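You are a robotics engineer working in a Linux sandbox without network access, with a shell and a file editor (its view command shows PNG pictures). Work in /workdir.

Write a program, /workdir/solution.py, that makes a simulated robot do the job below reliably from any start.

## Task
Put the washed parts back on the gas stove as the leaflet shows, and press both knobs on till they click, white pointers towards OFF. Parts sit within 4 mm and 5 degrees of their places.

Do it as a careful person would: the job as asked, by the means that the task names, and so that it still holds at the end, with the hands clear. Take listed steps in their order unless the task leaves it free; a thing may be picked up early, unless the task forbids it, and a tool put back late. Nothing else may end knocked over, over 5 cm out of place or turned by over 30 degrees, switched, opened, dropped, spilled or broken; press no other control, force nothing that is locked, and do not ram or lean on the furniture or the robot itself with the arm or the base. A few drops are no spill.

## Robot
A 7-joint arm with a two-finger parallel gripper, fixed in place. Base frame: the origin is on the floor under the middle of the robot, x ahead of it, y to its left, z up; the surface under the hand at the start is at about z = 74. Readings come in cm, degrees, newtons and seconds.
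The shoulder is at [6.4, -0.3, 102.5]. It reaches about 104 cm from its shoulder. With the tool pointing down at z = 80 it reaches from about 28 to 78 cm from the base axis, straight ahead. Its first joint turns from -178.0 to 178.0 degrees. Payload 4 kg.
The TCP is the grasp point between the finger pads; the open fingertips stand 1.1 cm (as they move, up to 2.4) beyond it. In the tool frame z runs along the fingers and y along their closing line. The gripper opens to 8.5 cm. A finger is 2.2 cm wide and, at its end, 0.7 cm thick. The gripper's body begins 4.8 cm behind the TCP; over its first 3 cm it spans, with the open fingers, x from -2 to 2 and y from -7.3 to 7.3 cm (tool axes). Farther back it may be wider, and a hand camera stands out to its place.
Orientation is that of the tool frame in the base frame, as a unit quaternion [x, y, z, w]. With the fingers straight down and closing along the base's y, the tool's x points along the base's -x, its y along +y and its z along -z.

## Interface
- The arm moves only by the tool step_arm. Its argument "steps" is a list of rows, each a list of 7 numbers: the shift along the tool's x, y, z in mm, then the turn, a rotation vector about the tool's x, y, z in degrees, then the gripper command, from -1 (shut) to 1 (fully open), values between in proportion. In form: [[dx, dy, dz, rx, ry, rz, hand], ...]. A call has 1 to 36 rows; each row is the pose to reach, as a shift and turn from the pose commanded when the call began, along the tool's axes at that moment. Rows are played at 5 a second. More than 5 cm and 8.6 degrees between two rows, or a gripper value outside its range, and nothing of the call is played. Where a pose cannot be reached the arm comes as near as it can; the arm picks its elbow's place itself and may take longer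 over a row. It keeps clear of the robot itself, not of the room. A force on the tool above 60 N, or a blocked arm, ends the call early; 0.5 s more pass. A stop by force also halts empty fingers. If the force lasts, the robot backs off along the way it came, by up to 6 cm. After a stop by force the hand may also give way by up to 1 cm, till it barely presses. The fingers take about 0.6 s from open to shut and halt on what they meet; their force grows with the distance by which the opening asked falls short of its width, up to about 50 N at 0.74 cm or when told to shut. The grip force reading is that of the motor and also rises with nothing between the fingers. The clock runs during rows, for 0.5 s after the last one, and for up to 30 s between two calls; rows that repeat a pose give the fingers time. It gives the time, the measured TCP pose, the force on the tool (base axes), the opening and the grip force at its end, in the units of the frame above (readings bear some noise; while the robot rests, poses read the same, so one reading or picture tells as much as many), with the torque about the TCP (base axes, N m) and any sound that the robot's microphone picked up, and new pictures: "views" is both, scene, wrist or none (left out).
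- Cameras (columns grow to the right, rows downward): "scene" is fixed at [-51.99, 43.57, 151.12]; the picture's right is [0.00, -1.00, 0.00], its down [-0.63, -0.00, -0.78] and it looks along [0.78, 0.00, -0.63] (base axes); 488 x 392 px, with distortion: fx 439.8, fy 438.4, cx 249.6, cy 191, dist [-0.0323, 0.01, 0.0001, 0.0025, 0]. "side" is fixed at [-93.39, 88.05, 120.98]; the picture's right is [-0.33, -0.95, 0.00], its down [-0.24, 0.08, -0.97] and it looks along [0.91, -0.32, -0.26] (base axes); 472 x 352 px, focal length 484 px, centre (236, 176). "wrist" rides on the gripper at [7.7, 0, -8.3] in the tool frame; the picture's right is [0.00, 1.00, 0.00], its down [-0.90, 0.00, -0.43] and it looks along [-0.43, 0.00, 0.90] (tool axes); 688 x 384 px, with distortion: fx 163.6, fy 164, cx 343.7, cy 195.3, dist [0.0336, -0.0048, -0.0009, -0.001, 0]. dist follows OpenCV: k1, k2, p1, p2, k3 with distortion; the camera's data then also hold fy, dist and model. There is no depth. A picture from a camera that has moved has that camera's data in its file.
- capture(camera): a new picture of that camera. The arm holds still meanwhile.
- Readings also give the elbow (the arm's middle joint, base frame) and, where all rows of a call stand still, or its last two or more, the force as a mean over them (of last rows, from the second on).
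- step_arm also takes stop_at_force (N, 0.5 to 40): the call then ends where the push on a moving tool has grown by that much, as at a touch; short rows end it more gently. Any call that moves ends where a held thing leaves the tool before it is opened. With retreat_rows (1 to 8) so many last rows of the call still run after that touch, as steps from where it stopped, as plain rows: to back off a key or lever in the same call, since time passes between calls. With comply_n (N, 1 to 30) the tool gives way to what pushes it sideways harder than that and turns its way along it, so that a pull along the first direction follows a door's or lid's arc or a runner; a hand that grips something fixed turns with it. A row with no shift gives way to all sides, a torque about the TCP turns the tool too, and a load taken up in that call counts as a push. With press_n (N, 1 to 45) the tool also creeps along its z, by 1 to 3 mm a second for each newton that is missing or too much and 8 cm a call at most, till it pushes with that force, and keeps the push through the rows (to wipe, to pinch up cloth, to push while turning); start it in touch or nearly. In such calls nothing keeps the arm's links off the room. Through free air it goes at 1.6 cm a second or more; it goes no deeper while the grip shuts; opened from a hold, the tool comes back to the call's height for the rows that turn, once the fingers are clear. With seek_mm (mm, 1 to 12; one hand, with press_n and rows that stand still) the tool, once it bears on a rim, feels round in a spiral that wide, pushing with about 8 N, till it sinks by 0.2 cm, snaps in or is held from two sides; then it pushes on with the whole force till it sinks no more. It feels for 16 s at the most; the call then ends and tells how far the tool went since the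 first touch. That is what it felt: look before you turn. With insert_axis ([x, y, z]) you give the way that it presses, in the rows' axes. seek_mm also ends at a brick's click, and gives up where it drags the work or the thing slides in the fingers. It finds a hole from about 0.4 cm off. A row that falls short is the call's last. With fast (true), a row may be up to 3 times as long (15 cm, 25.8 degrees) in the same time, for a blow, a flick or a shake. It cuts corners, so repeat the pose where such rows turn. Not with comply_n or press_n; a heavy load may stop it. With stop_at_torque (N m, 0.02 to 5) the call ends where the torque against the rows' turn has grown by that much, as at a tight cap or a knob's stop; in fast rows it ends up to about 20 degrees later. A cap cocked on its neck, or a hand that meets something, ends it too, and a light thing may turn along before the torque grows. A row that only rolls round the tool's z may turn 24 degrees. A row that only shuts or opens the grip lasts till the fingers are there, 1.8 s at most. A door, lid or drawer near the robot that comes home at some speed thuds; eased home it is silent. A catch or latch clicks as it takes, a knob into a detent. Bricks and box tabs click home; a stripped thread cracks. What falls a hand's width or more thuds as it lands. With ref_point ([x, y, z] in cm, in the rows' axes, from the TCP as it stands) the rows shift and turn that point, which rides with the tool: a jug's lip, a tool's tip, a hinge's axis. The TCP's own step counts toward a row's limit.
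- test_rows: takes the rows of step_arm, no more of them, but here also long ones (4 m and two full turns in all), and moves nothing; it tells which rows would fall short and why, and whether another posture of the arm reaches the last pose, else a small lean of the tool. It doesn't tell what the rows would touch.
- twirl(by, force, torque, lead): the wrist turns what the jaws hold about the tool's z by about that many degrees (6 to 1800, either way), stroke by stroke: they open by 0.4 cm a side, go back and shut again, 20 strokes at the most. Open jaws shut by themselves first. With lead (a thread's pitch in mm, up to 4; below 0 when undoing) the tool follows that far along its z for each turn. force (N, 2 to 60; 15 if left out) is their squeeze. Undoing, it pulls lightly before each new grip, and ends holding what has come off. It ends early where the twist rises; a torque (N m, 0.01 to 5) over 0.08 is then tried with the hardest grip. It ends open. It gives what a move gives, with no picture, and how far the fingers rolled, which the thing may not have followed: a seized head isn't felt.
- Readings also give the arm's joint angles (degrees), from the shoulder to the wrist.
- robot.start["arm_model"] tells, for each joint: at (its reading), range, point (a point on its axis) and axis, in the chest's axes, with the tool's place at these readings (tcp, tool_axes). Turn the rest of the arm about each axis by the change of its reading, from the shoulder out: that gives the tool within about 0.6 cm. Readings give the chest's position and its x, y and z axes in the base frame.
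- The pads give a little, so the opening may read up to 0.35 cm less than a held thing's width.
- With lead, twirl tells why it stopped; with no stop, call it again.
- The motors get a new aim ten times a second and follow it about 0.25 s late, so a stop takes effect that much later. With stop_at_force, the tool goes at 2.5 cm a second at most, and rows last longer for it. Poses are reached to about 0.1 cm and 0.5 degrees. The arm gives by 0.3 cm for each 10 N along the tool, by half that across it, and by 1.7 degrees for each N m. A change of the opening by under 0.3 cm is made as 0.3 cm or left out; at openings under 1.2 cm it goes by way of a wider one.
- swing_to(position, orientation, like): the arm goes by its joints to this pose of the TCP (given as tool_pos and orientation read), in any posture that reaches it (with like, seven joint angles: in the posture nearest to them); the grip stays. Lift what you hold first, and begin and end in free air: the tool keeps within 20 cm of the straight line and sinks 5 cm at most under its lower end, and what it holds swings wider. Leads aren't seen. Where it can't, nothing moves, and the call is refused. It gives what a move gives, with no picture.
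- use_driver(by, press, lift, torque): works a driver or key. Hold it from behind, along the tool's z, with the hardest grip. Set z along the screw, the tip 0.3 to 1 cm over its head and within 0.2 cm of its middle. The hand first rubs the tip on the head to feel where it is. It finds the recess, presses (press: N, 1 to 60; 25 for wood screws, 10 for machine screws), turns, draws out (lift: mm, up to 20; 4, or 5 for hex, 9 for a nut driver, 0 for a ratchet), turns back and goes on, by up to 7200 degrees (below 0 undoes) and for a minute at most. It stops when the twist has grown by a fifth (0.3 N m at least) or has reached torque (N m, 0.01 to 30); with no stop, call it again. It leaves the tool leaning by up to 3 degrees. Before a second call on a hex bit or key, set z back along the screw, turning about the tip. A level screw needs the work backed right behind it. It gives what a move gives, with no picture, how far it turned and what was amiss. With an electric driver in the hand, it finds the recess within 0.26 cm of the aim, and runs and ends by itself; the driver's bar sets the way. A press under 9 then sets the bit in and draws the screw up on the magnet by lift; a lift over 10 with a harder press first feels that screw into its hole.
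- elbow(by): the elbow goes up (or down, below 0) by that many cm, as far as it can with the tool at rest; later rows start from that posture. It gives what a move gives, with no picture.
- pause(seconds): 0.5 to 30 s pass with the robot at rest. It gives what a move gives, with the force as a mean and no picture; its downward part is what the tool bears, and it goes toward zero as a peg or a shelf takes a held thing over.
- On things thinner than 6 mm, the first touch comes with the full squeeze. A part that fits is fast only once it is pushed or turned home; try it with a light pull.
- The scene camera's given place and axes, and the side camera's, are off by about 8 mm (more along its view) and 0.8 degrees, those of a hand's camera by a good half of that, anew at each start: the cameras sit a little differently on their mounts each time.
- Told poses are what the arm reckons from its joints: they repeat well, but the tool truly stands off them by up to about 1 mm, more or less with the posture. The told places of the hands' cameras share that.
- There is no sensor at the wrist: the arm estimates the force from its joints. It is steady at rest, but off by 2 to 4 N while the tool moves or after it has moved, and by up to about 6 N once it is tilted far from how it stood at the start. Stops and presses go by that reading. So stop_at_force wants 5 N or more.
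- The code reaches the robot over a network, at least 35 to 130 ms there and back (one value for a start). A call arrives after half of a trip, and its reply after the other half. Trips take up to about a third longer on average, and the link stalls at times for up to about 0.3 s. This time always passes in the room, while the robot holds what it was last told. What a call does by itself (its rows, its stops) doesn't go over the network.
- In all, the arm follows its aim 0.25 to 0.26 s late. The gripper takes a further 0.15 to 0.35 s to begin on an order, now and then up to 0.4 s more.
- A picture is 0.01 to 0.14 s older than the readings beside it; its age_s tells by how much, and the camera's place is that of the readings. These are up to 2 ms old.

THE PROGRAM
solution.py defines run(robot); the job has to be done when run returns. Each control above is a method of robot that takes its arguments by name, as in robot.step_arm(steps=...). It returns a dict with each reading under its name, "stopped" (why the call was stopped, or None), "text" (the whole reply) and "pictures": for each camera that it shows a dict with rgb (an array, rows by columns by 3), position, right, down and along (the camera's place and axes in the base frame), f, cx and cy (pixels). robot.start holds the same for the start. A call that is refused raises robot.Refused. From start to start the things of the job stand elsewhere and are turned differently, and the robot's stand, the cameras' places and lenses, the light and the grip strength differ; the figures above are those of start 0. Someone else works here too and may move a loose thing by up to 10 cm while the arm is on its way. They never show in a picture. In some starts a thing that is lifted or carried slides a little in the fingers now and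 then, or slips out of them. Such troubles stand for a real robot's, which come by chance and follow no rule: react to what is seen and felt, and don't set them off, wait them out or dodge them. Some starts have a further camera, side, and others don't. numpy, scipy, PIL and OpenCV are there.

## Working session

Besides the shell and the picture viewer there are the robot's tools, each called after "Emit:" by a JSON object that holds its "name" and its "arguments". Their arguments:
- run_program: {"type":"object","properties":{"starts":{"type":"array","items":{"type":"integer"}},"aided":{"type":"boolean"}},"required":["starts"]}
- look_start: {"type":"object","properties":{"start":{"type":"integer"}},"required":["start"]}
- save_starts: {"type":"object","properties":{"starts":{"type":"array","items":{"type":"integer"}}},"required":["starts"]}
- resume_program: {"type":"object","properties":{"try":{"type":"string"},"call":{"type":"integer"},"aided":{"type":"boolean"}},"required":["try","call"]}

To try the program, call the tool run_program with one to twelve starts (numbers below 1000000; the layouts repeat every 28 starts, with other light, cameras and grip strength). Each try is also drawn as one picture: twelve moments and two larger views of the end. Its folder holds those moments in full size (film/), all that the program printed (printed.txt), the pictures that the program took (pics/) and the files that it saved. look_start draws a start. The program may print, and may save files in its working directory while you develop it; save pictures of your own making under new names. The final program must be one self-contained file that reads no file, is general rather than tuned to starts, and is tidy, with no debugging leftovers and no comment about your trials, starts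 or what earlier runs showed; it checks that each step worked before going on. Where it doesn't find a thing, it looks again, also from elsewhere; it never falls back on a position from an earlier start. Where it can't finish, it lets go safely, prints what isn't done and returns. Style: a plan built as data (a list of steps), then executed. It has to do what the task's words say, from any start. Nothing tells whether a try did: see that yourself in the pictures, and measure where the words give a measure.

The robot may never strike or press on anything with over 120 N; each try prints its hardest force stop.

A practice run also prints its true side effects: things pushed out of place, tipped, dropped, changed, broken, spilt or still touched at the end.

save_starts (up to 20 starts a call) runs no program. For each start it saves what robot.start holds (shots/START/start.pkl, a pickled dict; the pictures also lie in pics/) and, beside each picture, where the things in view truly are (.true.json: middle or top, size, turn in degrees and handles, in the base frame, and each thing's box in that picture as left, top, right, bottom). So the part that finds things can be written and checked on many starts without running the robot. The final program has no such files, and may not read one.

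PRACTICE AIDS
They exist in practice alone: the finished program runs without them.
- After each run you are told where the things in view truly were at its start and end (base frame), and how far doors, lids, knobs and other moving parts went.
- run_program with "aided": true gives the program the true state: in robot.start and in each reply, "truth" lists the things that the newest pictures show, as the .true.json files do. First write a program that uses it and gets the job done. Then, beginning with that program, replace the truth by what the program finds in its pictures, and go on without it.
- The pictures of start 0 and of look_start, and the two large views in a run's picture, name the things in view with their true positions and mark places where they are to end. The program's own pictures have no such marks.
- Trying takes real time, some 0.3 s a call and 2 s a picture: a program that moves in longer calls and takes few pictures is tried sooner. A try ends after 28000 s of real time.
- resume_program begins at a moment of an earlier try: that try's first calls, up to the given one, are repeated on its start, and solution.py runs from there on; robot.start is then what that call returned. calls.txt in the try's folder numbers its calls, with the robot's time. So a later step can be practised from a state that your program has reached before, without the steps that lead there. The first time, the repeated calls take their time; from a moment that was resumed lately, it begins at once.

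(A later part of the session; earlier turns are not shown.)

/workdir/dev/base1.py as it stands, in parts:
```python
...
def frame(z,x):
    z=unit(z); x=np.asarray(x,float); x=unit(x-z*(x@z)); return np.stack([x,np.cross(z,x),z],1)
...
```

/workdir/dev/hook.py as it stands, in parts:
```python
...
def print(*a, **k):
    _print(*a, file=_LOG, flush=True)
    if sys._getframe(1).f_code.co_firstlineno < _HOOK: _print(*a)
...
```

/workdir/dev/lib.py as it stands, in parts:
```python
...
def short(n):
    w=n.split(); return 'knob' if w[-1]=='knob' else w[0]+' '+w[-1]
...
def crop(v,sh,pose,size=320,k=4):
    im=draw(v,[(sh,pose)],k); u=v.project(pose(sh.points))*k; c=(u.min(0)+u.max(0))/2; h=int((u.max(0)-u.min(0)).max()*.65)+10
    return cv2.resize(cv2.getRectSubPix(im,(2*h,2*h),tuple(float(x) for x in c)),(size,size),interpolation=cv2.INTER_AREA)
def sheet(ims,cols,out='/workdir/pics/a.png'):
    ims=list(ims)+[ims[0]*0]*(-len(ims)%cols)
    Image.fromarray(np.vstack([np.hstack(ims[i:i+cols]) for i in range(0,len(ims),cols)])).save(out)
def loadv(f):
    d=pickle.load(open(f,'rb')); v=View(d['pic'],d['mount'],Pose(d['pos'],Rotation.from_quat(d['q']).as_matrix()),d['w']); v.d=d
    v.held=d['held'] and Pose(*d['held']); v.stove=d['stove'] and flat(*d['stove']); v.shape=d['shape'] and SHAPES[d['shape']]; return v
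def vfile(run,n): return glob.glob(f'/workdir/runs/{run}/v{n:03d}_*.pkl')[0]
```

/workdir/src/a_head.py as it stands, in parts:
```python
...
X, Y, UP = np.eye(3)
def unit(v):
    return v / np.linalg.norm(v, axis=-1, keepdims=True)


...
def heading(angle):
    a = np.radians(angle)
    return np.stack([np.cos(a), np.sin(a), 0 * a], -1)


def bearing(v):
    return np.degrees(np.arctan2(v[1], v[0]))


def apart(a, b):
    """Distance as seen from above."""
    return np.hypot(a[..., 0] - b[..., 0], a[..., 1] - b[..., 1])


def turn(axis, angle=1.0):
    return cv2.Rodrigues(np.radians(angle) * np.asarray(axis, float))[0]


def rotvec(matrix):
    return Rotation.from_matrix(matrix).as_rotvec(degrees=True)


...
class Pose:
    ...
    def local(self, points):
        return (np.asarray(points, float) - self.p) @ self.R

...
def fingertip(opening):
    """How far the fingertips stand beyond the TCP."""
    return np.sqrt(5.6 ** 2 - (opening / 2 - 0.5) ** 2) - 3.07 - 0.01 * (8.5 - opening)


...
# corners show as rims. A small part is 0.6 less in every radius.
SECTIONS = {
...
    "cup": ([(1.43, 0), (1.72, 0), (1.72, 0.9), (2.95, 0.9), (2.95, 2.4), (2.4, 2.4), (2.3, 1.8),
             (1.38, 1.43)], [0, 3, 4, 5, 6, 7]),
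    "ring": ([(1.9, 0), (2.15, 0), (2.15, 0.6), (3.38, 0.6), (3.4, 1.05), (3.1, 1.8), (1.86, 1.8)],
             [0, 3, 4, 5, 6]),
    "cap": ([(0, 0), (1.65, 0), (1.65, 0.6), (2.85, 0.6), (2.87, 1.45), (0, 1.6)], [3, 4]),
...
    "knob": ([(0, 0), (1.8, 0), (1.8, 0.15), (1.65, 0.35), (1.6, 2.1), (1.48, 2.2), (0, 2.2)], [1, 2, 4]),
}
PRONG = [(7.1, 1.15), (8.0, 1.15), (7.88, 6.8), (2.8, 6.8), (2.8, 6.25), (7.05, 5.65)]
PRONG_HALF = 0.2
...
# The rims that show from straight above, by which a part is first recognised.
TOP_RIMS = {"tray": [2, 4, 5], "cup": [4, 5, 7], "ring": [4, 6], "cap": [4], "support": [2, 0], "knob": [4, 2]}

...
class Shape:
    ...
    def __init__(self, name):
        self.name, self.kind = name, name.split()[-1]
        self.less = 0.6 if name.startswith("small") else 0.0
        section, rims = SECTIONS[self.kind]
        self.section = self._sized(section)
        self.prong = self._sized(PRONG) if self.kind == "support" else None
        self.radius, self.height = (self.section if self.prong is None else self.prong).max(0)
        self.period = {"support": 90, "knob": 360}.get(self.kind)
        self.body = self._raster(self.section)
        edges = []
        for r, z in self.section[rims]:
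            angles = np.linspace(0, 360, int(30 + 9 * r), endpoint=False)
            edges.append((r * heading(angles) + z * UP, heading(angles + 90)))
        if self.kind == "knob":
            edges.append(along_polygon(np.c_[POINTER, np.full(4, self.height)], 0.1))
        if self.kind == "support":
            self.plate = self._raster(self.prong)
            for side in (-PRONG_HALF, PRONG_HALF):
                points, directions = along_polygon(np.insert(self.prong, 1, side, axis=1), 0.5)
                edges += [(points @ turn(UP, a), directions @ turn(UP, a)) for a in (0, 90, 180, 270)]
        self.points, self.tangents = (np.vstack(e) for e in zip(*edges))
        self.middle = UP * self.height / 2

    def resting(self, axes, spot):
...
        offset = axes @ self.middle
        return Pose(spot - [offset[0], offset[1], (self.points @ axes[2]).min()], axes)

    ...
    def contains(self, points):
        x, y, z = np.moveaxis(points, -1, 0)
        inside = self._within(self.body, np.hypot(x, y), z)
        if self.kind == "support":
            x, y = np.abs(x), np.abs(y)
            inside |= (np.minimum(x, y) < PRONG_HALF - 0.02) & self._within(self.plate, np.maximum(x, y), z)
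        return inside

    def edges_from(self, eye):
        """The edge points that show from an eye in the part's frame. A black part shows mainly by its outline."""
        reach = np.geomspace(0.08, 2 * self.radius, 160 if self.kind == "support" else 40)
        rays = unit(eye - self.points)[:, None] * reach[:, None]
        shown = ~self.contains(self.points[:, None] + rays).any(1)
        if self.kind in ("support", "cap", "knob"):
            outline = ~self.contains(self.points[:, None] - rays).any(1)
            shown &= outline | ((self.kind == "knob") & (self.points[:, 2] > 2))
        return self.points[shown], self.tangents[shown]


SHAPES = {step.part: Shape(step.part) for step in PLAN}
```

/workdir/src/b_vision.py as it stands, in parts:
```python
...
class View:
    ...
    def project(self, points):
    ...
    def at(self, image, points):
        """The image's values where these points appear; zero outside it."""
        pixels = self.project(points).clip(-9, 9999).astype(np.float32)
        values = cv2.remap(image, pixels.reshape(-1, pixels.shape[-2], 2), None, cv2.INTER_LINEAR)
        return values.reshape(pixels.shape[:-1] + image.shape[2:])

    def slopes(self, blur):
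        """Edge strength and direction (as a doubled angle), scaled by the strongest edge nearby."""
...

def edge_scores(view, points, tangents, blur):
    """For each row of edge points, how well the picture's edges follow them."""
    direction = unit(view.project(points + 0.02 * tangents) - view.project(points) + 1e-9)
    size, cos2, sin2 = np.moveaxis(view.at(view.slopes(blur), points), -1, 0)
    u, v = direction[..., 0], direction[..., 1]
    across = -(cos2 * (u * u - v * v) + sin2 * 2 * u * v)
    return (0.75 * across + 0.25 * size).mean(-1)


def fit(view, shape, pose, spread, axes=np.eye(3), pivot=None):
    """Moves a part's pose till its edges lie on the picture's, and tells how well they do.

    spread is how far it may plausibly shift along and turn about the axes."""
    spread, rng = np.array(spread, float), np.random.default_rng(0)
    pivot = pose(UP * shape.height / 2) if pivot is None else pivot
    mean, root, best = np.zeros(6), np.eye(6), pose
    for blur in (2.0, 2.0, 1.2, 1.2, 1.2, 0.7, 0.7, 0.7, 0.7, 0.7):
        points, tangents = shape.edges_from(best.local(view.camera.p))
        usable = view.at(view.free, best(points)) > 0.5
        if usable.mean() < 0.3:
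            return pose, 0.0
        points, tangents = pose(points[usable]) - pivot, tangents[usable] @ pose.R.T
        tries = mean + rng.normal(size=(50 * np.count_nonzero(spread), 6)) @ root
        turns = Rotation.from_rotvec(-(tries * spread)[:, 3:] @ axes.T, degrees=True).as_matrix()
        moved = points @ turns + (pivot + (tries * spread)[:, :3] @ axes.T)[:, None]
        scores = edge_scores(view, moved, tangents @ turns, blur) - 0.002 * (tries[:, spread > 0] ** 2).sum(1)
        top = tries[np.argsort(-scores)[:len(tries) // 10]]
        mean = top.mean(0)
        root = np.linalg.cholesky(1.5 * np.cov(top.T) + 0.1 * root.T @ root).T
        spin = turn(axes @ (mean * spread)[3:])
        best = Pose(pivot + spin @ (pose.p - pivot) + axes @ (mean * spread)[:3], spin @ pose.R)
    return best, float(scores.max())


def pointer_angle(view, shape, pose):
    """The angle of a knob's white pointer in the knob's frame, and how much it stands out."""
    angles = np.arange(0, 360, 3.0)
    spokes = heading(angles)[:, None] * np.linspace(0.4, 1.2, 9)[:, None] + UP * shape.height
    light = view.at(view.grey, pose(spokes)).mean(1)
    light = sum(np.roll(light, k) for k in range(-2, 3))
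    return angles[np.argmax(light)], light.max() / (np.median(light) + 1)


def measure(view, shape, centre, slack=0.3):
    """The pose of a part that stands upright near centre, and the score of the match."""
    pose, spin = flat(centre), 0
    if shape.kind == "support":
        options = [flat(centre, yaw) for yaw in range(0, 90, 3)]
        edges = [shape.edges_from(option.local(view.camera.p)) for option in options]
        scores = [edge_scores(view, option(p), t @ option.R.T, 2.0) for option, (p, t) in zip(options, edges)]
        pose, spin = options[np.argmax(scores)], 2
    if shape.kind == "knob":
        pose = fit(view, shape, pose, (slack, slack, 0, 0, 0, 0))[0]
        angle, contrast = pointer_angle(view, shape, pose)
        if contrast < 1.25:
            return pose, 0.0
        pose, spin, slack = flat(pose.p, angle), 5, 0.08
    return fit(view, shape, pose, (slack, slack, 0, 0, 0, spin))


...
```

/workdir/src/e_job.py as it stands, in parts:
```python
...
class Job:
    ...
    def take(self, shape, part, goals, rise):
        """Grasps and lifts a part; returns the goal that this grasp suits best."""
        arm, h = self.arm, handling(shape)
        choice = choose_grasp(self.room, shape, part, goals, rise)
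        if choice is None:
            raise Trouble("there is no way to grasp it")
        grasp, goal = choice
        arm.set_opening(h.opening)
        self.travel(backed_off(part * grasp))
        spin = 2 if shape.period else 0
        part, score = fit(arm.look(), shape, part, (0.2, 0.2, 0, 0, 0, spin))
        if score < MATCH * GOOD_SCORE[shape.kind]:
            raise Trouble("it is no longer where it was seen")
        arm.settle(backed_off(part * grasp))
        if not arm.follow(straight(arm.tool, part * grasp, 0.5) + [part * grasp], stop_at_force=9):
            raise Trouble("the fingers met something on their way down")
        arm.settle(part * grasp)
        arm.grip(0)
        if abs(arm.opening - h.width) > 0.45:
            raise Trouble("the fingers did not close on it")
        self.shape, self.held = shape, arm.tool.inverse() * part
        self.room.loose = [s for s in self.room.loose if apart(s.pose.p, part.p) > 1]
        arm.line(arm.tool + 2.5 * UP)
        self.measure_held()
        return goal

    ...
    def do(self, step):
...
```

```bash
cd /workdir && grep PHOTO runs/011_start4/log.txt | cut -c1-10 | tr '\n' ' '; cat > /tmp/t9.py <<'EOF'
exec(open('/workdir/dev/lib.py').read())
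ims=[]
for n,name,c in ((53,'small cup',(46.0,38.6)),(70,'large ring',(47.7,-35.0)),(112,'large cap',(38.5,13.0)),(146,'knob',(42.3,-26.7))):
    for k in (1,2,3):
        v=loadv(vfile('011_start4',n+k)); sh=SHAPES[name]; P=sh.resting(turn(X,180),np.array([*c,74.0]))
        if name=='large cap': P=P+UP*0.15
        if k!=2: ims.append(crop(v,sh,P,380,6))
sheet(ims,4)
EOF
python3 /tmp/t9.py
```

```text
PHOTO 36 l PHOTO 44 l PHOTO 53 s PHOTO 61 s PHOTO 70 l PHOTO 78 l PHOTO 87 s PHOTO 95 s PHOTO 104  PHOTO 112  PHOTO 121  PHOTO 129  PHOTO 138  PHOTO 146  PHOTO 154  PHOTO 162  
```

View /workdir/pics/a.png

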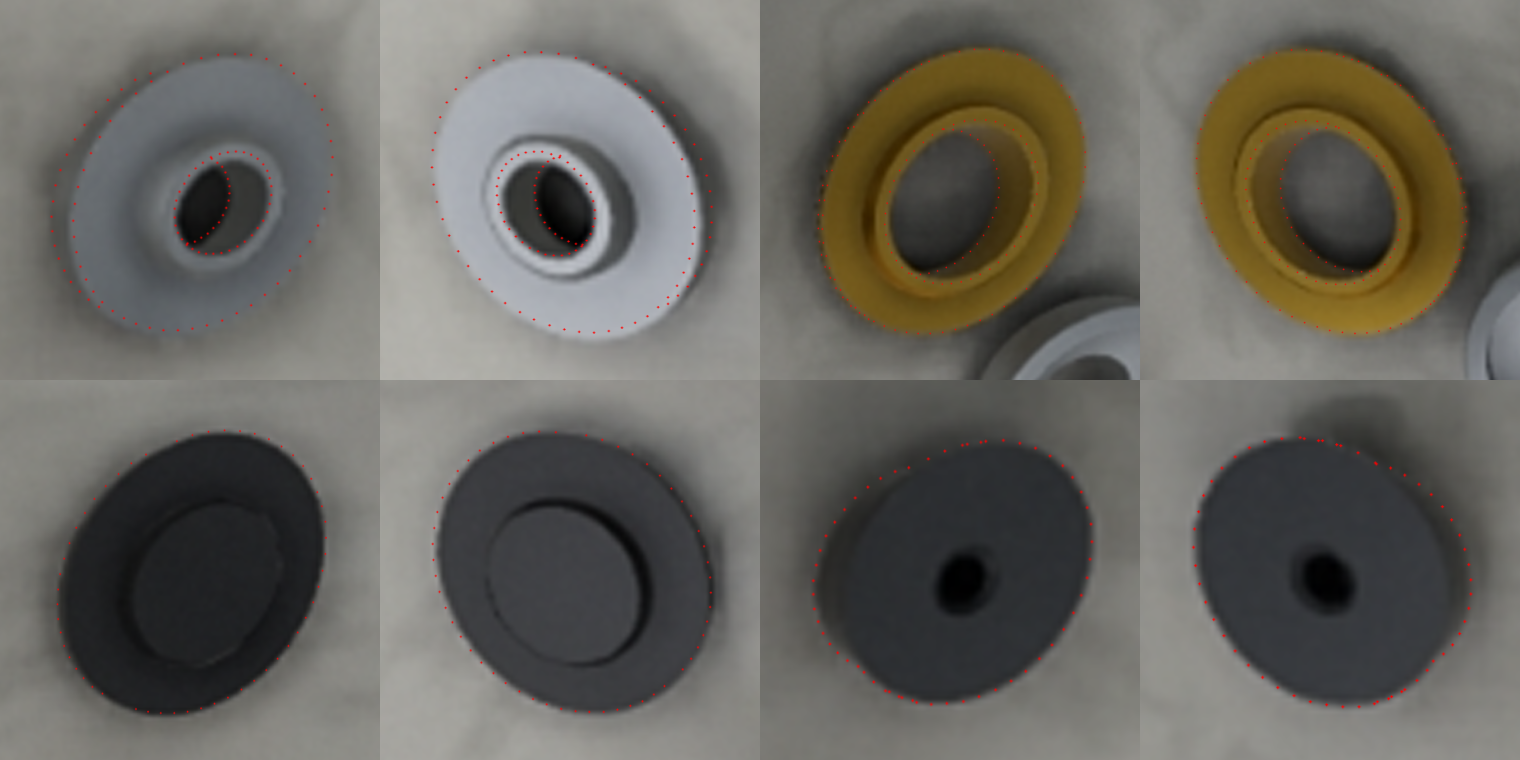

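```bash
cd /workdir && python3 - <<'EOF'
s=open('src/a_head.py').read()
a=s.index('SECTIONS = {'); b=s.index('PRONG = [')
s=s[:a]+'''SECTIONS = {
    "tray": ([(2.64, 0), (5.92, 0), (6.52, 1.55), (6.38, 1.58), (5.93, 0.27), (2.62, 0.35)], [0, 1, 2, 4, 5]),
    "cup": ([(1.4, 0), (1.68, 0), (1.8, 0.9), (2.95, 0.9), (2.95, 2.4), (2.4, 2.4), (2.3, 1.8), (1.38, 1.43)],
            [0, 1, 2, 3, 4, 5, 6, 7]),
    "ring": ([(1.88, 0), (2.15, 0), (2.28, 0.6), (3.38, 0.6), (3.4, 1.05), (3.1, 1.8), (1.86, 1.8)],
             [0, 1, 2, 3, 4, 5, 6]),
    "cap": ([(0, 0), (1.62, 0), (1.75, 0.6), (2.85, 0.6), (2.87, 1.45), (0, 1.6)], [1, 2, 3, 4]),
    "support": ([(6.98, 0), (7.25, 0), (7.25, 1.3), (6.8, 1.3)], [0, 1, 2, 3]),
    "knob": ([(0, 1.2), (0.3, 1.2), (0.4, 0), (1.8, 0), (1.8, 0.15), (1.65, 0.35), (1.6, 2.1), (1.48, 2.2),
              (0, 2.2)], [2, 3, 4, 6]),
}
'''+s[b:]
s=s.replace('"knob": [4, 2]}','"knob": [6, 4]}')
s=s.replace("""        self.middle = UP * self.height / 2
""","""        self.middle = UP * self.height / 2
        walls = [(a, b) for a, b in zip(self.section, self.section[1:]) if b[1] - a[1] > 0.4]
        self.walls = np.array([(*(a + (b - a) * t), (b[0] - a[0]) / (b[1] - a[1]))
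                               for a, b in walls for t in np.arange(0.15, b[1] - a[1], 0.3) / (b[1] - a[1])])
""")
a=s.index('    def edges_from'); b=s.index('SHAPES = ')
s=s[:a]+'''    def flanks(self, eye):
        """The points, with their directions, where sight lines graze the part's outer walls."""
        r, z, slope = self.walls.T
        cosine = (r + slope * (eye[2] - z)) / (np.hypot(*eye[:2]) + 1e-6)
        r, z, slope, cosine = (np.tile(v[np.abs(cosine) < 0.95], 2) for v in (r, z, slope, cosine))
        out = heading(bearing(eye) + np.degrees(np.arccos(cosine)) * np.repeat((1, -1), len(r) // 2))
        return r[:, None] * out + z[:, None] * UP, unit(slope[:, None] * out + UP)

    def edges_from(self, eye):
        """The edge points that show from an eye in the part's frame. A black part shows mainly by its outline."""
        points, tangents = (np.vstack(pair) for pair in zip((self.points, self.tangents), self.flanks(eye)))
        reach = np.geomspace(0.08, 2 * self.radius, 160 if self.kind == "support" else 40)
        rays = unit(eye - points)[:, None] * reach[:, None]
        shown = ~self.contains(points[:, None] + rays).any(1)
        if self.kind in ("support", "cap", "knob"):
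            marks = {"support": False, "cap": apart(points, UP) < self.radius - 0.5,
                     "knob": (points[:, 2] > 2) | (apart(points, UP) < 1)}[self.kind]
            shown &= marks | ~self.contains(points[:, None] - rays).any(1)
        return points[shown], tangents[shown]


'''+s[b:]
s=s.replace("angles = np.linspace(0, 360, int(30 + 9 * r), endpoint=False)","angles = np.linspace(0, 360, int(12 + 15 * min(r, 5)), endpoint=False)")
open('src/a_head.py','w').write(s)

s=open('src/b_vision.py').read()
a=s.index('def edge_scores'); b=s.index('def pointer_angle')
s=s[:a]+'''def edge_scores(view, points, tangents, blur):
    """For each edge point, how well an edge of the picture runs through it."""
    direction = unit(view.project(points + 0.02 * tangents) - view.project(points) + 1e-9)
    size, cos2, sin2 = np.moveaxis(view.at(view.slopes(blur), points), -1, 0)
    u, v = direction[..., 0], direction[..., 1]
    across = -(cos2 * (u * u - v * v) + sin2 * 2 * u * v)
    return 0.75 * across + 0.25 * size


def shown_edges(view, shape, pose):
    """A part's edge points that the picture shows, in the part's frame; none if it shows too few."""
    points, tangents = shape.edges_from(pose.local(view.camera.p))
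    usable = view.at(view.free, pose(points)) > 0.5
    usable &= usable.mean() > 0.3
    return points[usable], tangents[usable]


def evidence(views, shape, pose):
    """How much the pictures speak for a pose: each stretch of edge counts once, for it or against it."""
    total = 0.0
    for view in views:
        points, tangents = shown_edges(view, shape, pose)
        if len(points):
            pixels = view.project(pose(points))
            crowd = np.exp(-((pixels[:, None] - pixels) ** 2).sum(-1) / 12).sum(1)
            total += ((edge_scores(view, pose(points), tangents @ pose.R.T, 0.7) - 0.25) / crowd).sum()
    return total


def fit(views, shape, pose, spread, axes=np.eye(3), pivot=None):
    """Moves a part's pose till its edges lie on those of the pictures, and tells how well they do.

    spread is how far it may plausibly shift along and turn about the axes."""
    spread, rng = np.array(spread, float), np.random.default_rng(0)
    pivot = pose(shape.middle) if pivot is None else pivot
    mean, root, best = np.zeros(6), np.eye(6), pose
    for blur in (2.0, 2.0, 1.2, 1.2, 1.2, 0.7, 0.7, 0.7, 0.7, 0.7):
        tries = mean + rng.normal(size=(50 * np.count_nonzero(spread), 6)) @ root
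        turns = Rotation.from_rotvec(-(tries * spread)[:, 3:] @ axes.T, degrees=True).as_matrix()
        places = (pivot + (tries * spread)[:, :3] @ axes.T)[:, None]
        scores = []
        for view in views:
            points, tangents = shown_edges(view, shape, best)
            if len(points):
                scores.append(edge_scores(view, (pose(points) - pivot) @ turns + places, tangents @ pose.R.T @ turns, blur))
        if not scores:
            return pose, 0.0
        scores = np.hstack(scores).mean(1) - 0.002 * (tries[:, spread > 0] ** 2).sum(1)
        top = tries[np.argsort(-scores)[:len(tries) // 10]]
        mean = top.mean(0)
        root = np.linalg.cholesky(1.5 * np.cov(top.T) + 0.1 * root.T @ root).T
        spin = turn(axes @ (mean * spread)[3:])
        best = Pose(pivot + spin @ (pose.p - pivot) + axes @ (mean * spread)[:3], spin @ pose.R)
    return best, float(scores.max())


'''+s[b:]
s=s.replace("scores = [edge_scores(view, option(p), t @ option.R.T, 2.0) for","scores = [edge_scores(view, option(p), t @ option.R.T, 2.0).mean() for")
s=s.replace("fit(view, shape, pose, (slack","fit([view], shape, pose, (slack")
open('src/b_vision.py','w').write(s)
s=open('src/a_head.py').read()
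s=s.replace("""        return Pose(spot - [offset[0], offset[1], (self.points @ axes[2]).min()], axes)""","""        lowest = min((self.points @ axes[2]).min(), axes[2, 2] * self.height if self.kind == "cap" else np.inf)
        return Pose(spot - [offset[0], offset[1], lowest], axes)""") if False else s
open('src/a_head.py','w').write(s)
EOF
cat > /tmp/t10.py <<'EOF'
exec(open('/workdir/dev/lib.py').read())
import collections
res=collections.defaultdict(list)
for r in sorted(glob.glob('runs/00[89]_start*')):
    prior=None
    for f in sorted(glob.glob(r+'/v*.pkl')):
        if 'measure_held' not in f: prior=None; continue
        v=loadv(f); sh=v.shape; first=prior is None
        if first: prior=v.held
        ts=[t for t in v.d['truth'] if short(t['name'])==sh.name]
        if not ts: continue
        t=min(ts,key=lambda t:np.linalg.norm(v.tool.p-t['centre']))
        P=v.tool*prior; piv=v.tool(UP*(fingertip(v.d['w'])-.5))
        sp=(0.15,0.05,0.15,2,3,1) if sh.kind=='tray' else (0.15,0.02,0.15,0.3,3,0.3)
        Q,sc=fit([v],sh,P,sp,v.tool.R,piv)
        s0=edge_scores(v,P(shown_edges(v,sh,P)[0]),shown_edges(v,sh,P)[1]@P.R.T,0.7).mean()
        res[sh.kind,first].append([*v.tool.R.T@(P(sh.middle)-t['centre']),*v.tool.R.T@(Q(sh.middle)-t['centre']),*(v.tool.R.T@(Q(sh.middle)-P(sh.middle)))[[0,2]],(v.tool.R.T@rotvec(Q.R@P.R.T))[1],s0,sc])
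for k,a in sorted(res.items()):
    a=np.array(a); print(k,len(a),'\n  mean',a.mean(0),'\n  std ',a.std(0), 'min',a.min(0)[-2:])
EOF
time python3 /tmp/t10.py
```

```text
('cap', False) 14 
  mean [-0.1  -0.03 -0.01 -0.04 -0.01  0.01  0.06  0.02 -1.95  0.37  0.47] 
  std  [0.05 0.06 0.05 0.05 0.05 0.12 0.07 0.11 2.   0.06 0.06] min [0.22 0.34]
('cap', True) 14 
  mean [-0.09 -0.01  0.   -0.06 -0.    0.06  0.04  0.06 -0.32  0.61  0.76] 
  std  [0.04 0.04 0.04 0.06 0.04 0.07 0.05 0.06 0.95 0.07 0.02] min [0.49 0.71]
('cup', False) 13 
  mean [-0.04 -0.02  0.01 -0.05 -0.01  0.03 -0.01  0.02  0.39  0.52  0.56] 
  std  [0.04 0.06 0.05 0.04 0.05 0.05 0.04 0.03 0.78 0.05 0.03] min [0.38 0.5 ]
('cup', True) 14 
  mean [-0.03 -0.01  0.01 -0.03  0.    0.02 -0.01  0.01  0.16  0.49  0.53] 
  std  [0.05 0.08 0.03 0.03 0.05 0.04 0.03 0.03 0.4  0.05 0.04] min [0.39 0.46]
('knob', False) 13 
  mean [-0.04 -0.03  0.02 -0.16 -0.02  0.16 -0.12  0.14  1.09  0.49  0.57] 
  std  [0.04 0.07 0.04 0.09 0.05 0.11 0.1  0.09 1.31 0.08 0.04] min [0.35 0.51]
('knob', True) 14 
  mean [-0.04 -0.01  0.   -0.14 -0.01  0.13 -0.1   0.13  1.25  0.53  0.62] 
  std  [0.06 0.06 0.05 0.08 0.05 0.08 0.06 0.06 1.47 0.06 0.04] min [0.39 0.56]
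('ring', False) 14 
  mean [-0.05 -0.01  0.   -0.03 -0.01 -0.02  0.02 -0.02 -0.18  0.54  0.59] 
  std  [0.05 0.05 0.05 0.05 0.05 0.05 0.05 0.03 0.38 0.08 0.03] min [0.3  0.54]
('ring', True) 15 
  mean [-0.02 -0.01  0.03  0.   -0.01 -0.01  0.02 -0.04  0.09  0.55  0.58] 
  std  [0.05 0.05 0.03 0.04 0.05 0.05 0.05 0.04 0.37 0.06 0.04] min [0.35 0.5 ]
('support', False) 13 
  mean [ 0.02 -0.03  0.01 -0.06 -0.02  0.13 -0.08  0.13 -0.7   0.33  0.36] 
  std  [0.04 0.06 0.05 0.03 0.05 0.06 0.04 0.06 0.46 0.02 0.02] min [0.28 0.32]
('support', True) 14 
  mean [ 0.   -0.01  0.02 -0.02  0.01  0.01 -0.02 -0.01  0.08  0.65  0.71] 
  std  [0.04 0.04 0.04 0.04 0.04 0.03 0.03 0.03 0.18 0.06 0.03] min [0.49 0.66]
('tray', False) 14 
  mean [ 0.03 -0.01  0.24  0.06 -0.01 -0.05  0.03 -0.29 -0.31  0.28  0.56] 
  std  [0.12 0.09 0.11 0.04 0.06 0.07 0.11 0.11 0.28 0.05 0.03] min [0.22 0.49]
('tray', True) 15 
  mean [ 0.03 -0.03  0.29 -0.   -0.03  0.07 -0.03 -0.23 -0.36  0.28  0.51] 
  std  [0.1  0.1  0.08 0.05 0.06 0.06 0.12 0.09 0.35 0.06 0.04] min [0.21 0.46]
real	0m23.870s
user	0m22.442s
sys	0m1.506s
```

```bash
cd /workdir; ls; wc -l src/*.py dev/*; cat src/a_head.py
```

```text
dev
pics
runs
shots
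solution.py
src
start0
  266 src/a_head.py
  305 src/b_vision.py
  140 src/c_arm.py
  250 src/d_plan.py
  149 src/e_job.py
   39 dev/base0.py
   72 dev/base1.py
    5 dev/build.sh
   54 dev/exp_flip.py
   73 dev/hook.py
   28 dev/lib.py
   13 dev/mont.py
   15 dev/slides.py
   12 dev/track.py
   67 dev/vis0.py
 1488 total
"""Puts the washed parts back on the gas stove, in the leaflet's order.

The hand camera is first calibrated on the two burner stubs. Then each step of
PLAN is carried out alike: find the part, grasp it, measure how it sits in the
fingers, lower it onto its seat by feel, let go and check it from above.

Lengths are in cm, angles in degrees, forces in newtons. A pose is a position
and a rotation matrix; a part's pose is that of the middle of its underside.
"""
from collections import namedtuple

import cv2
import numpy as np
from scipy.optimize import least_squares
from scipy.spatial.transform import Rotation

# ------------------------------------------------------------------ the plan

# Seats are given in the stove's frame: origin on the glass midway between the
# burners, x to the cook's right, y to the back, where OFF is printed.
Step = namedtuple("Step", "title part seat")
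PLAN = [
    Step("left drip tray", "large tray", (-13.5, 0, 0)),
    Step("right drip tray", "small tray", (13.5, 0, 0)),
    Step("left burner cup", "large cup", (-13.5, 0, 0.9)),
    Step("right burner cup", "small cup", (13.5, 0, 0.9)),
    Step("left brass ring", "large ring", (-13.5, 0, 2.7)),
    Step("right brass ring", "small ring", (13.5, 0, 2.7)),
    Step("left burner cap", "large cap", (-13.5, 0, 3.9)),
    Step("right burner cap", "small cap", (13.5, 0, 3.9)),
    Step("left pan support", "large support", (-13.5, 0, 0)),
    Step("right pan support", "small support", (13.5, 0, 0)),
    Step("left knob", "knob", (-4.2, -11.87, 0.1)),
    Step("right knob", "knob", (4.2, -11.87, 0.1)),
]

# The stove: its glass (middle and half sizes), its height over the counter,
# and the rims of its two burner stubs (middle, inner and outer radius).
GLASS_MIDDLE, GLASS_HALF = np.array([0, -2.0, 0]), np.array([25, 13.5])
STOVE_HEIGHT = 7.75
STUBS = [((-13.5, 0, 1.8), 1.89, 2.33), ((13.5, 0, 1.8), 1.27, 1.76)]
SPINDLE_TOP = 1.3
COUNTER_GUESS = 74.0

# The arm: its shoulder, and the lengths from there to elbow, wrist and TCP.
SHOULDER = np.array([6.0, 0.0, 102.5])
UPPER_ARM, FOREARM, HAND = 42.1, 31.4, 30.95
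CAMERA_ON_TOOL = np.array([7.75, 0, -8.35])
OPEN = 8.5


class Trouble(Exception):
    """Something did not go as it should."""


# ------------------------------------------------------------------ geometry

X, Y, UP = np.eye(3)


def unit(v):
    return v / np.linalg.norm(v, axis=-1, keepdims=True)


def wrap(angle, period=360):
    return (angle + period / 2) % period - period / 2


def heading(angle):
    a = np.radians(angle)
    return np.stack([np.cos(a), np.sin(a), 0 * a], -1)


def bearing(v):
    return np.degrees(np.arctan2(v[1], v[0]))


def apart(a, b):
    """Distance as seen from above."""
    return np.hypot(a[..., 0] - b[..., 0], a[..., 1] - b[..., 1])


def turn(axis, angle=1.0):
    return cv2.Rodrigues(np.radians(angle) * np.asarray(axis, float))[0]


def rotvec(matrix):
    return Rotation.from_matrix(matrix).as_rotvec(degrees=True)


def box_corners(xs, ys, zs):
    return np.array([(x, y, z) for x in xs for y in ys for z in zs], float)


class Pose:
    def __init__(self, p, R=np.eye(3)):
        self.p, self.R = np.array(p, float), R

    def __call__(self, points):
        return np.asarray(points, float) @ self.R.T + self.p

    def __mul__(self, other):
        return Pose(self(other.p), self.R @ other.R)

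    def __add__(self, shift):
        return Pose(self.p + shift, self.R)

    def inverse(self):
        return Pose(-self.p @ self.R, self.R.T)

    def local(self, points):
        return (np.asarray(points, float) - self.p) @ self.R

    @property
    def yaw(self):
        return bearing(self.R[:, 0])

    @property
    def tilt(self):
        return np.degrees(np.arccos(np.clip(self.R[2, 2], -1, 1)))


def flat(p, yaw=0.0):
    return Pose(p, turn(UP, yaw))


def pointing_down(yaw, lean=0.0):
    """Tool axes with the camera's side towards yaw, the fingers leant that way."""
    return turn(UP, yaw) @ turn(X, 180) @ turn(Y, lean)


# ------------------------------------------------------- the shapes of things

def fingertip(opening):
    """How far the fingertips stand beyond the TCP."""
    return np.sqrt(5.6 ** 2 - (opening / 2 - 0.5) ** 2) - 3.07 - 0.01 * (8.5 - opening)


def hand_pieces(opening):
    """The gripper as convex pieces, each a set of corners in the tool frame."""
    tip, y = fingertip(opening), opening / 2
    pieces = [box_corners((-2, 2), (-3.8, 3.8), (-5.0, -10))]
    for side in (-1, 1):
        knuckle = box_corners((-1.4, 1.4), (side * y, side * (y + 3.1)), (tip - 4.2, tip - 5.4))
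        elbow = box_corners((-1.9, 1.9), (side * 1.0, side * (5.9 + y / 3)), (-6.0 - y / 4, -8.5))
        pieces += [box_corners((-1.1, 1.1), (side * y, side * (y + 0.75)), (tip, tip - 4.2)),
                   box_corners((-0.8, 0.8), (side * (y + 0.7), side * (y + 1.4)), (tip - 0.6, tip - 4.2)),
                   np.vstack([knuckle, elbow])]
    return pieces


WRIST_PIECES = [box_corners((6.5, 10.3), (-1.5, 1.5), (-8.0, -12)),
                box_corners((-5.2, -2), (-1.8, 1.8), (-7.8, -12.5)),
                box_corners((3.5, 8), (-4.6, 4.6), (-12.5, -18)),
                box_corners((-3.5, 3.5), (-3.5, 3.5), (-10, -22)),
                box_corners((-4.5, 4.5), (-4.5, 4.5), (-22, -35))]

# Cross-sections (radius, height) of the large parts, and which of their
# corners show as rims. A small part is 0.6 less in every radius.
SECTIONS = {
    "tray": ([(2.64, 0), (5.92, 0), (6.52, 1.55), (6.38, 1.58), (5.93, 0.27), (2.62, 0.35)], [0, 1, 2, 4, 5]),
    "cup": ([(1.4, 0), (1.68, 0), (1.8, 0.9), (2.95, 0.9), (2.95, 2.4), (2.4, 2.4), (2.3, 1.8), (1.38, 1.43)],
            [0, 1, 2, 3, 4, 5, 6, 7]),
    "ring": ([(1.88, 0), (2.15, 0), (2.28, 0.6), (3.38, 0.6), (3.4, 1.05), (3.1, 1.8), (1.86, 1.8)],
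             [0, 1, 2, 3, 4, 5, 6]),
    "cap": ([(0, 0), (1.62, 0), (1.75, 0.6), (2.85, 0.6), (2.87, 1.45), (0, 1.6)], [1, 2, 3, 4]),
    "support": ([(6.98, 0), (7.25, 0), (7.25, 1.3), (6.8, 1.3)], [0, 1, 2, 3]),
    "knob": ([(0, 1.2), (0.3, 1.2), (0.4, 0), (1.8, 0), (1.8, 0.15), (1.65, 0.35), (1.6, 2.1), (1.48, 2.2),
              (0, 2.2)], [2, 3, 4, 6]),
}
PRONG = [(7.1, 1.15), (8.0, 1.15), (7.88, 6.8), (2.8, 6.8), (2.8, 6.25), (7.05, 5.65)]
PRONG_HALF = 0.2
POINTER = [(0.1, -0.19), (1.43, -0.19), (1.43, 0.19), (0.1, 0.19)]

# The rims that show from straight above, by which a part is first recognised.
TOP_RIMS = {"tray": [2, 4, 5], "cup": [4, 5, 7], "ring": [4, 6], "cap": [4], "support": [2, 0], "knob": [6, 4]}


def along_polygon(corners, spacing):
    """Points spread along a closed polygon's sides, and the sides' directions."""
    points, directions = [], []
    for a, b in zip(corners, np.roll(corners, -1, 0)):
        n = max(1, int(np.linalg.norm(b - a) / spacing))
        points.append(a + (b - a) * ((np.arange(n) + 0.5) / n)[:, None])
        directions.append(np.tile(unit(b - a), (n, 1)))
    return np.vstack(points), np.vstack(directions)


class Shape:
    """A part as a solid, with the edges that a camera may see on it."""
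    CELL = 0.02

    def __init__(self, name):
        self.name, self.kind = name, name.split()[-1]
        self.less = 0.6 if name.startswith("small") else 0.0
        section, rims = SECTIONS[self.kind]
        self.section = self._sized(section)
        self.prong = self._sized(PRONG) if self.kind == "support" else None
        self.radius, self.height = (self.section if self.prong is None else self.prong).max(0)
        self.period = {"support": 90, "knob": 360}.get(self.kind)
        self.body = self._raster(self.section)
        edges = []
        for r, z in self.section[rims]:
            angles = np.linspace(0, 360, int(12 + 15 * min(r, 5)), endpoint=False)
            edges.append((r * heading(angles) + z * UP, heading(angles + 90)))
        if self.kind == "knob":
            edges.append(along_polygon(np.c_[POINTER, np.full(4, self.height)], 0.1))
        if self.kind == "support":
            self.plate = self._raster(self.prong)
            for side in (-PRONG_HALF, PRONG_HALF):
                points, directions = along_polygon(np.insert(self.prong, 1, side, axis=1), 0.5)
                edges += [(points @ turn(UP, a), directions @ turn(UP, a)) for a in (0, 90, 180, 270)]
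        self.points, self.tangents = (np.vstack(e) for e in zip(*edges))
        self.middle = UP * self.height / 2
        walls = [(a, b) for a, b in zip(self.section, self.section[1:]) if b[1] - a[1] > 0.4]
        self.walls = np.array([(*(a + (b - a) * t), (b[0] - a[0]) / (b[1] - a[1]))
                               for a, b in walls for t in np.arange(0.15, b[1] - a[1], 0.3) / (b[1] - a[1])])

    def resting(self, axes, spot):
        """The pose in which the part, turned that way, touches a level floor with its middle over spot."""
        offset = axes @ self.middle
        return Pose(spot - [offset[0], offset[1], (self.points @ axes[2]).min()], axes)

    def _sized(self, section):
        return np.array([(max(r - self.less, 0), z) for r, z in section])

    def _raster(self, section):
        image = np.zeros((400, 450), np.uint8)
        cv2.fillPoly(image, [np.round(section / self.CELL).astype(np.int32) + (0, 5)], 1)
        return cv2.erode(image, np.ones((3, 3))) > 0

    def _within(self, raster, r, z):
        return raster[np.clip(z / self.CELL + 5.5, 0, 399).astype(int), np.clip(r / self.CELL + 0.5, 0, 449).astype(int)]

    def contains(self, points):
        x, y, z = np.moveaxis(points, -1, 0)
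        inside = self._within(self.body, np.hypot(x, y), z)
        if self.kind == "support":
            x, y = np.abs(x), np.abs(y)
            inside |= (np.minimum(x, y) < PRONG_HALF - 0.02) & self._within(self.plate, np.maximum(x, y), z)
        return inside

    def flanks(self, eye):
        """The points, with their directions, where sight lines graze the part's outer walls."""
        r, z, slope = self.walls.T
        cosine = (r + slope * (eye[2] - z)) / (np.hypot(*eye[:2]) + 1e-6)
        r, z, slope, cosine = (np.tile(v[np.abs(cosine) < 0.95], 2) for v in (r, z, slope, cosine))
        out = heading(bearing(eye) + np.degrees(np.arccos(cosine)) * np.repeat((1, -1), len(r) // 2))
        return r[:, None] * out + z[:, None] * UP, unit(slope[:, None] * out + UP)

    def edges_from(self, eye):
        """The edge points that show from an eye in the part's frame. A black part shows mainly by its outline."""
        points, tangents = (np.vstack(pair) for pair in zip((self.points, self.tangents), self.flanks(eye)))
        reach = np.geomspace(0.08, 2 * self.radius, 160 if self.kind == "support" else 40)
        rays = unit(eye - points)[:, None] * reach[:, None]
        shown = ~self.contains(points[:, None] + rays).any(1)
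        if self.kind in ("support", "cap", "knob"):
            marks = {"support": False, "cap": apart(points, UP) < self.radius - 0.5,
                     "knob": (points[:, 2] > 2) | (apart(points, UP) < 1)}[self.kind]
            shown &= marks | ~self.contains(points[:, None] - rays).any(1)
        return points[shown], tangents[shown]


SHAPES = {step.part: Shape(step.part) for step in PLAN}
```

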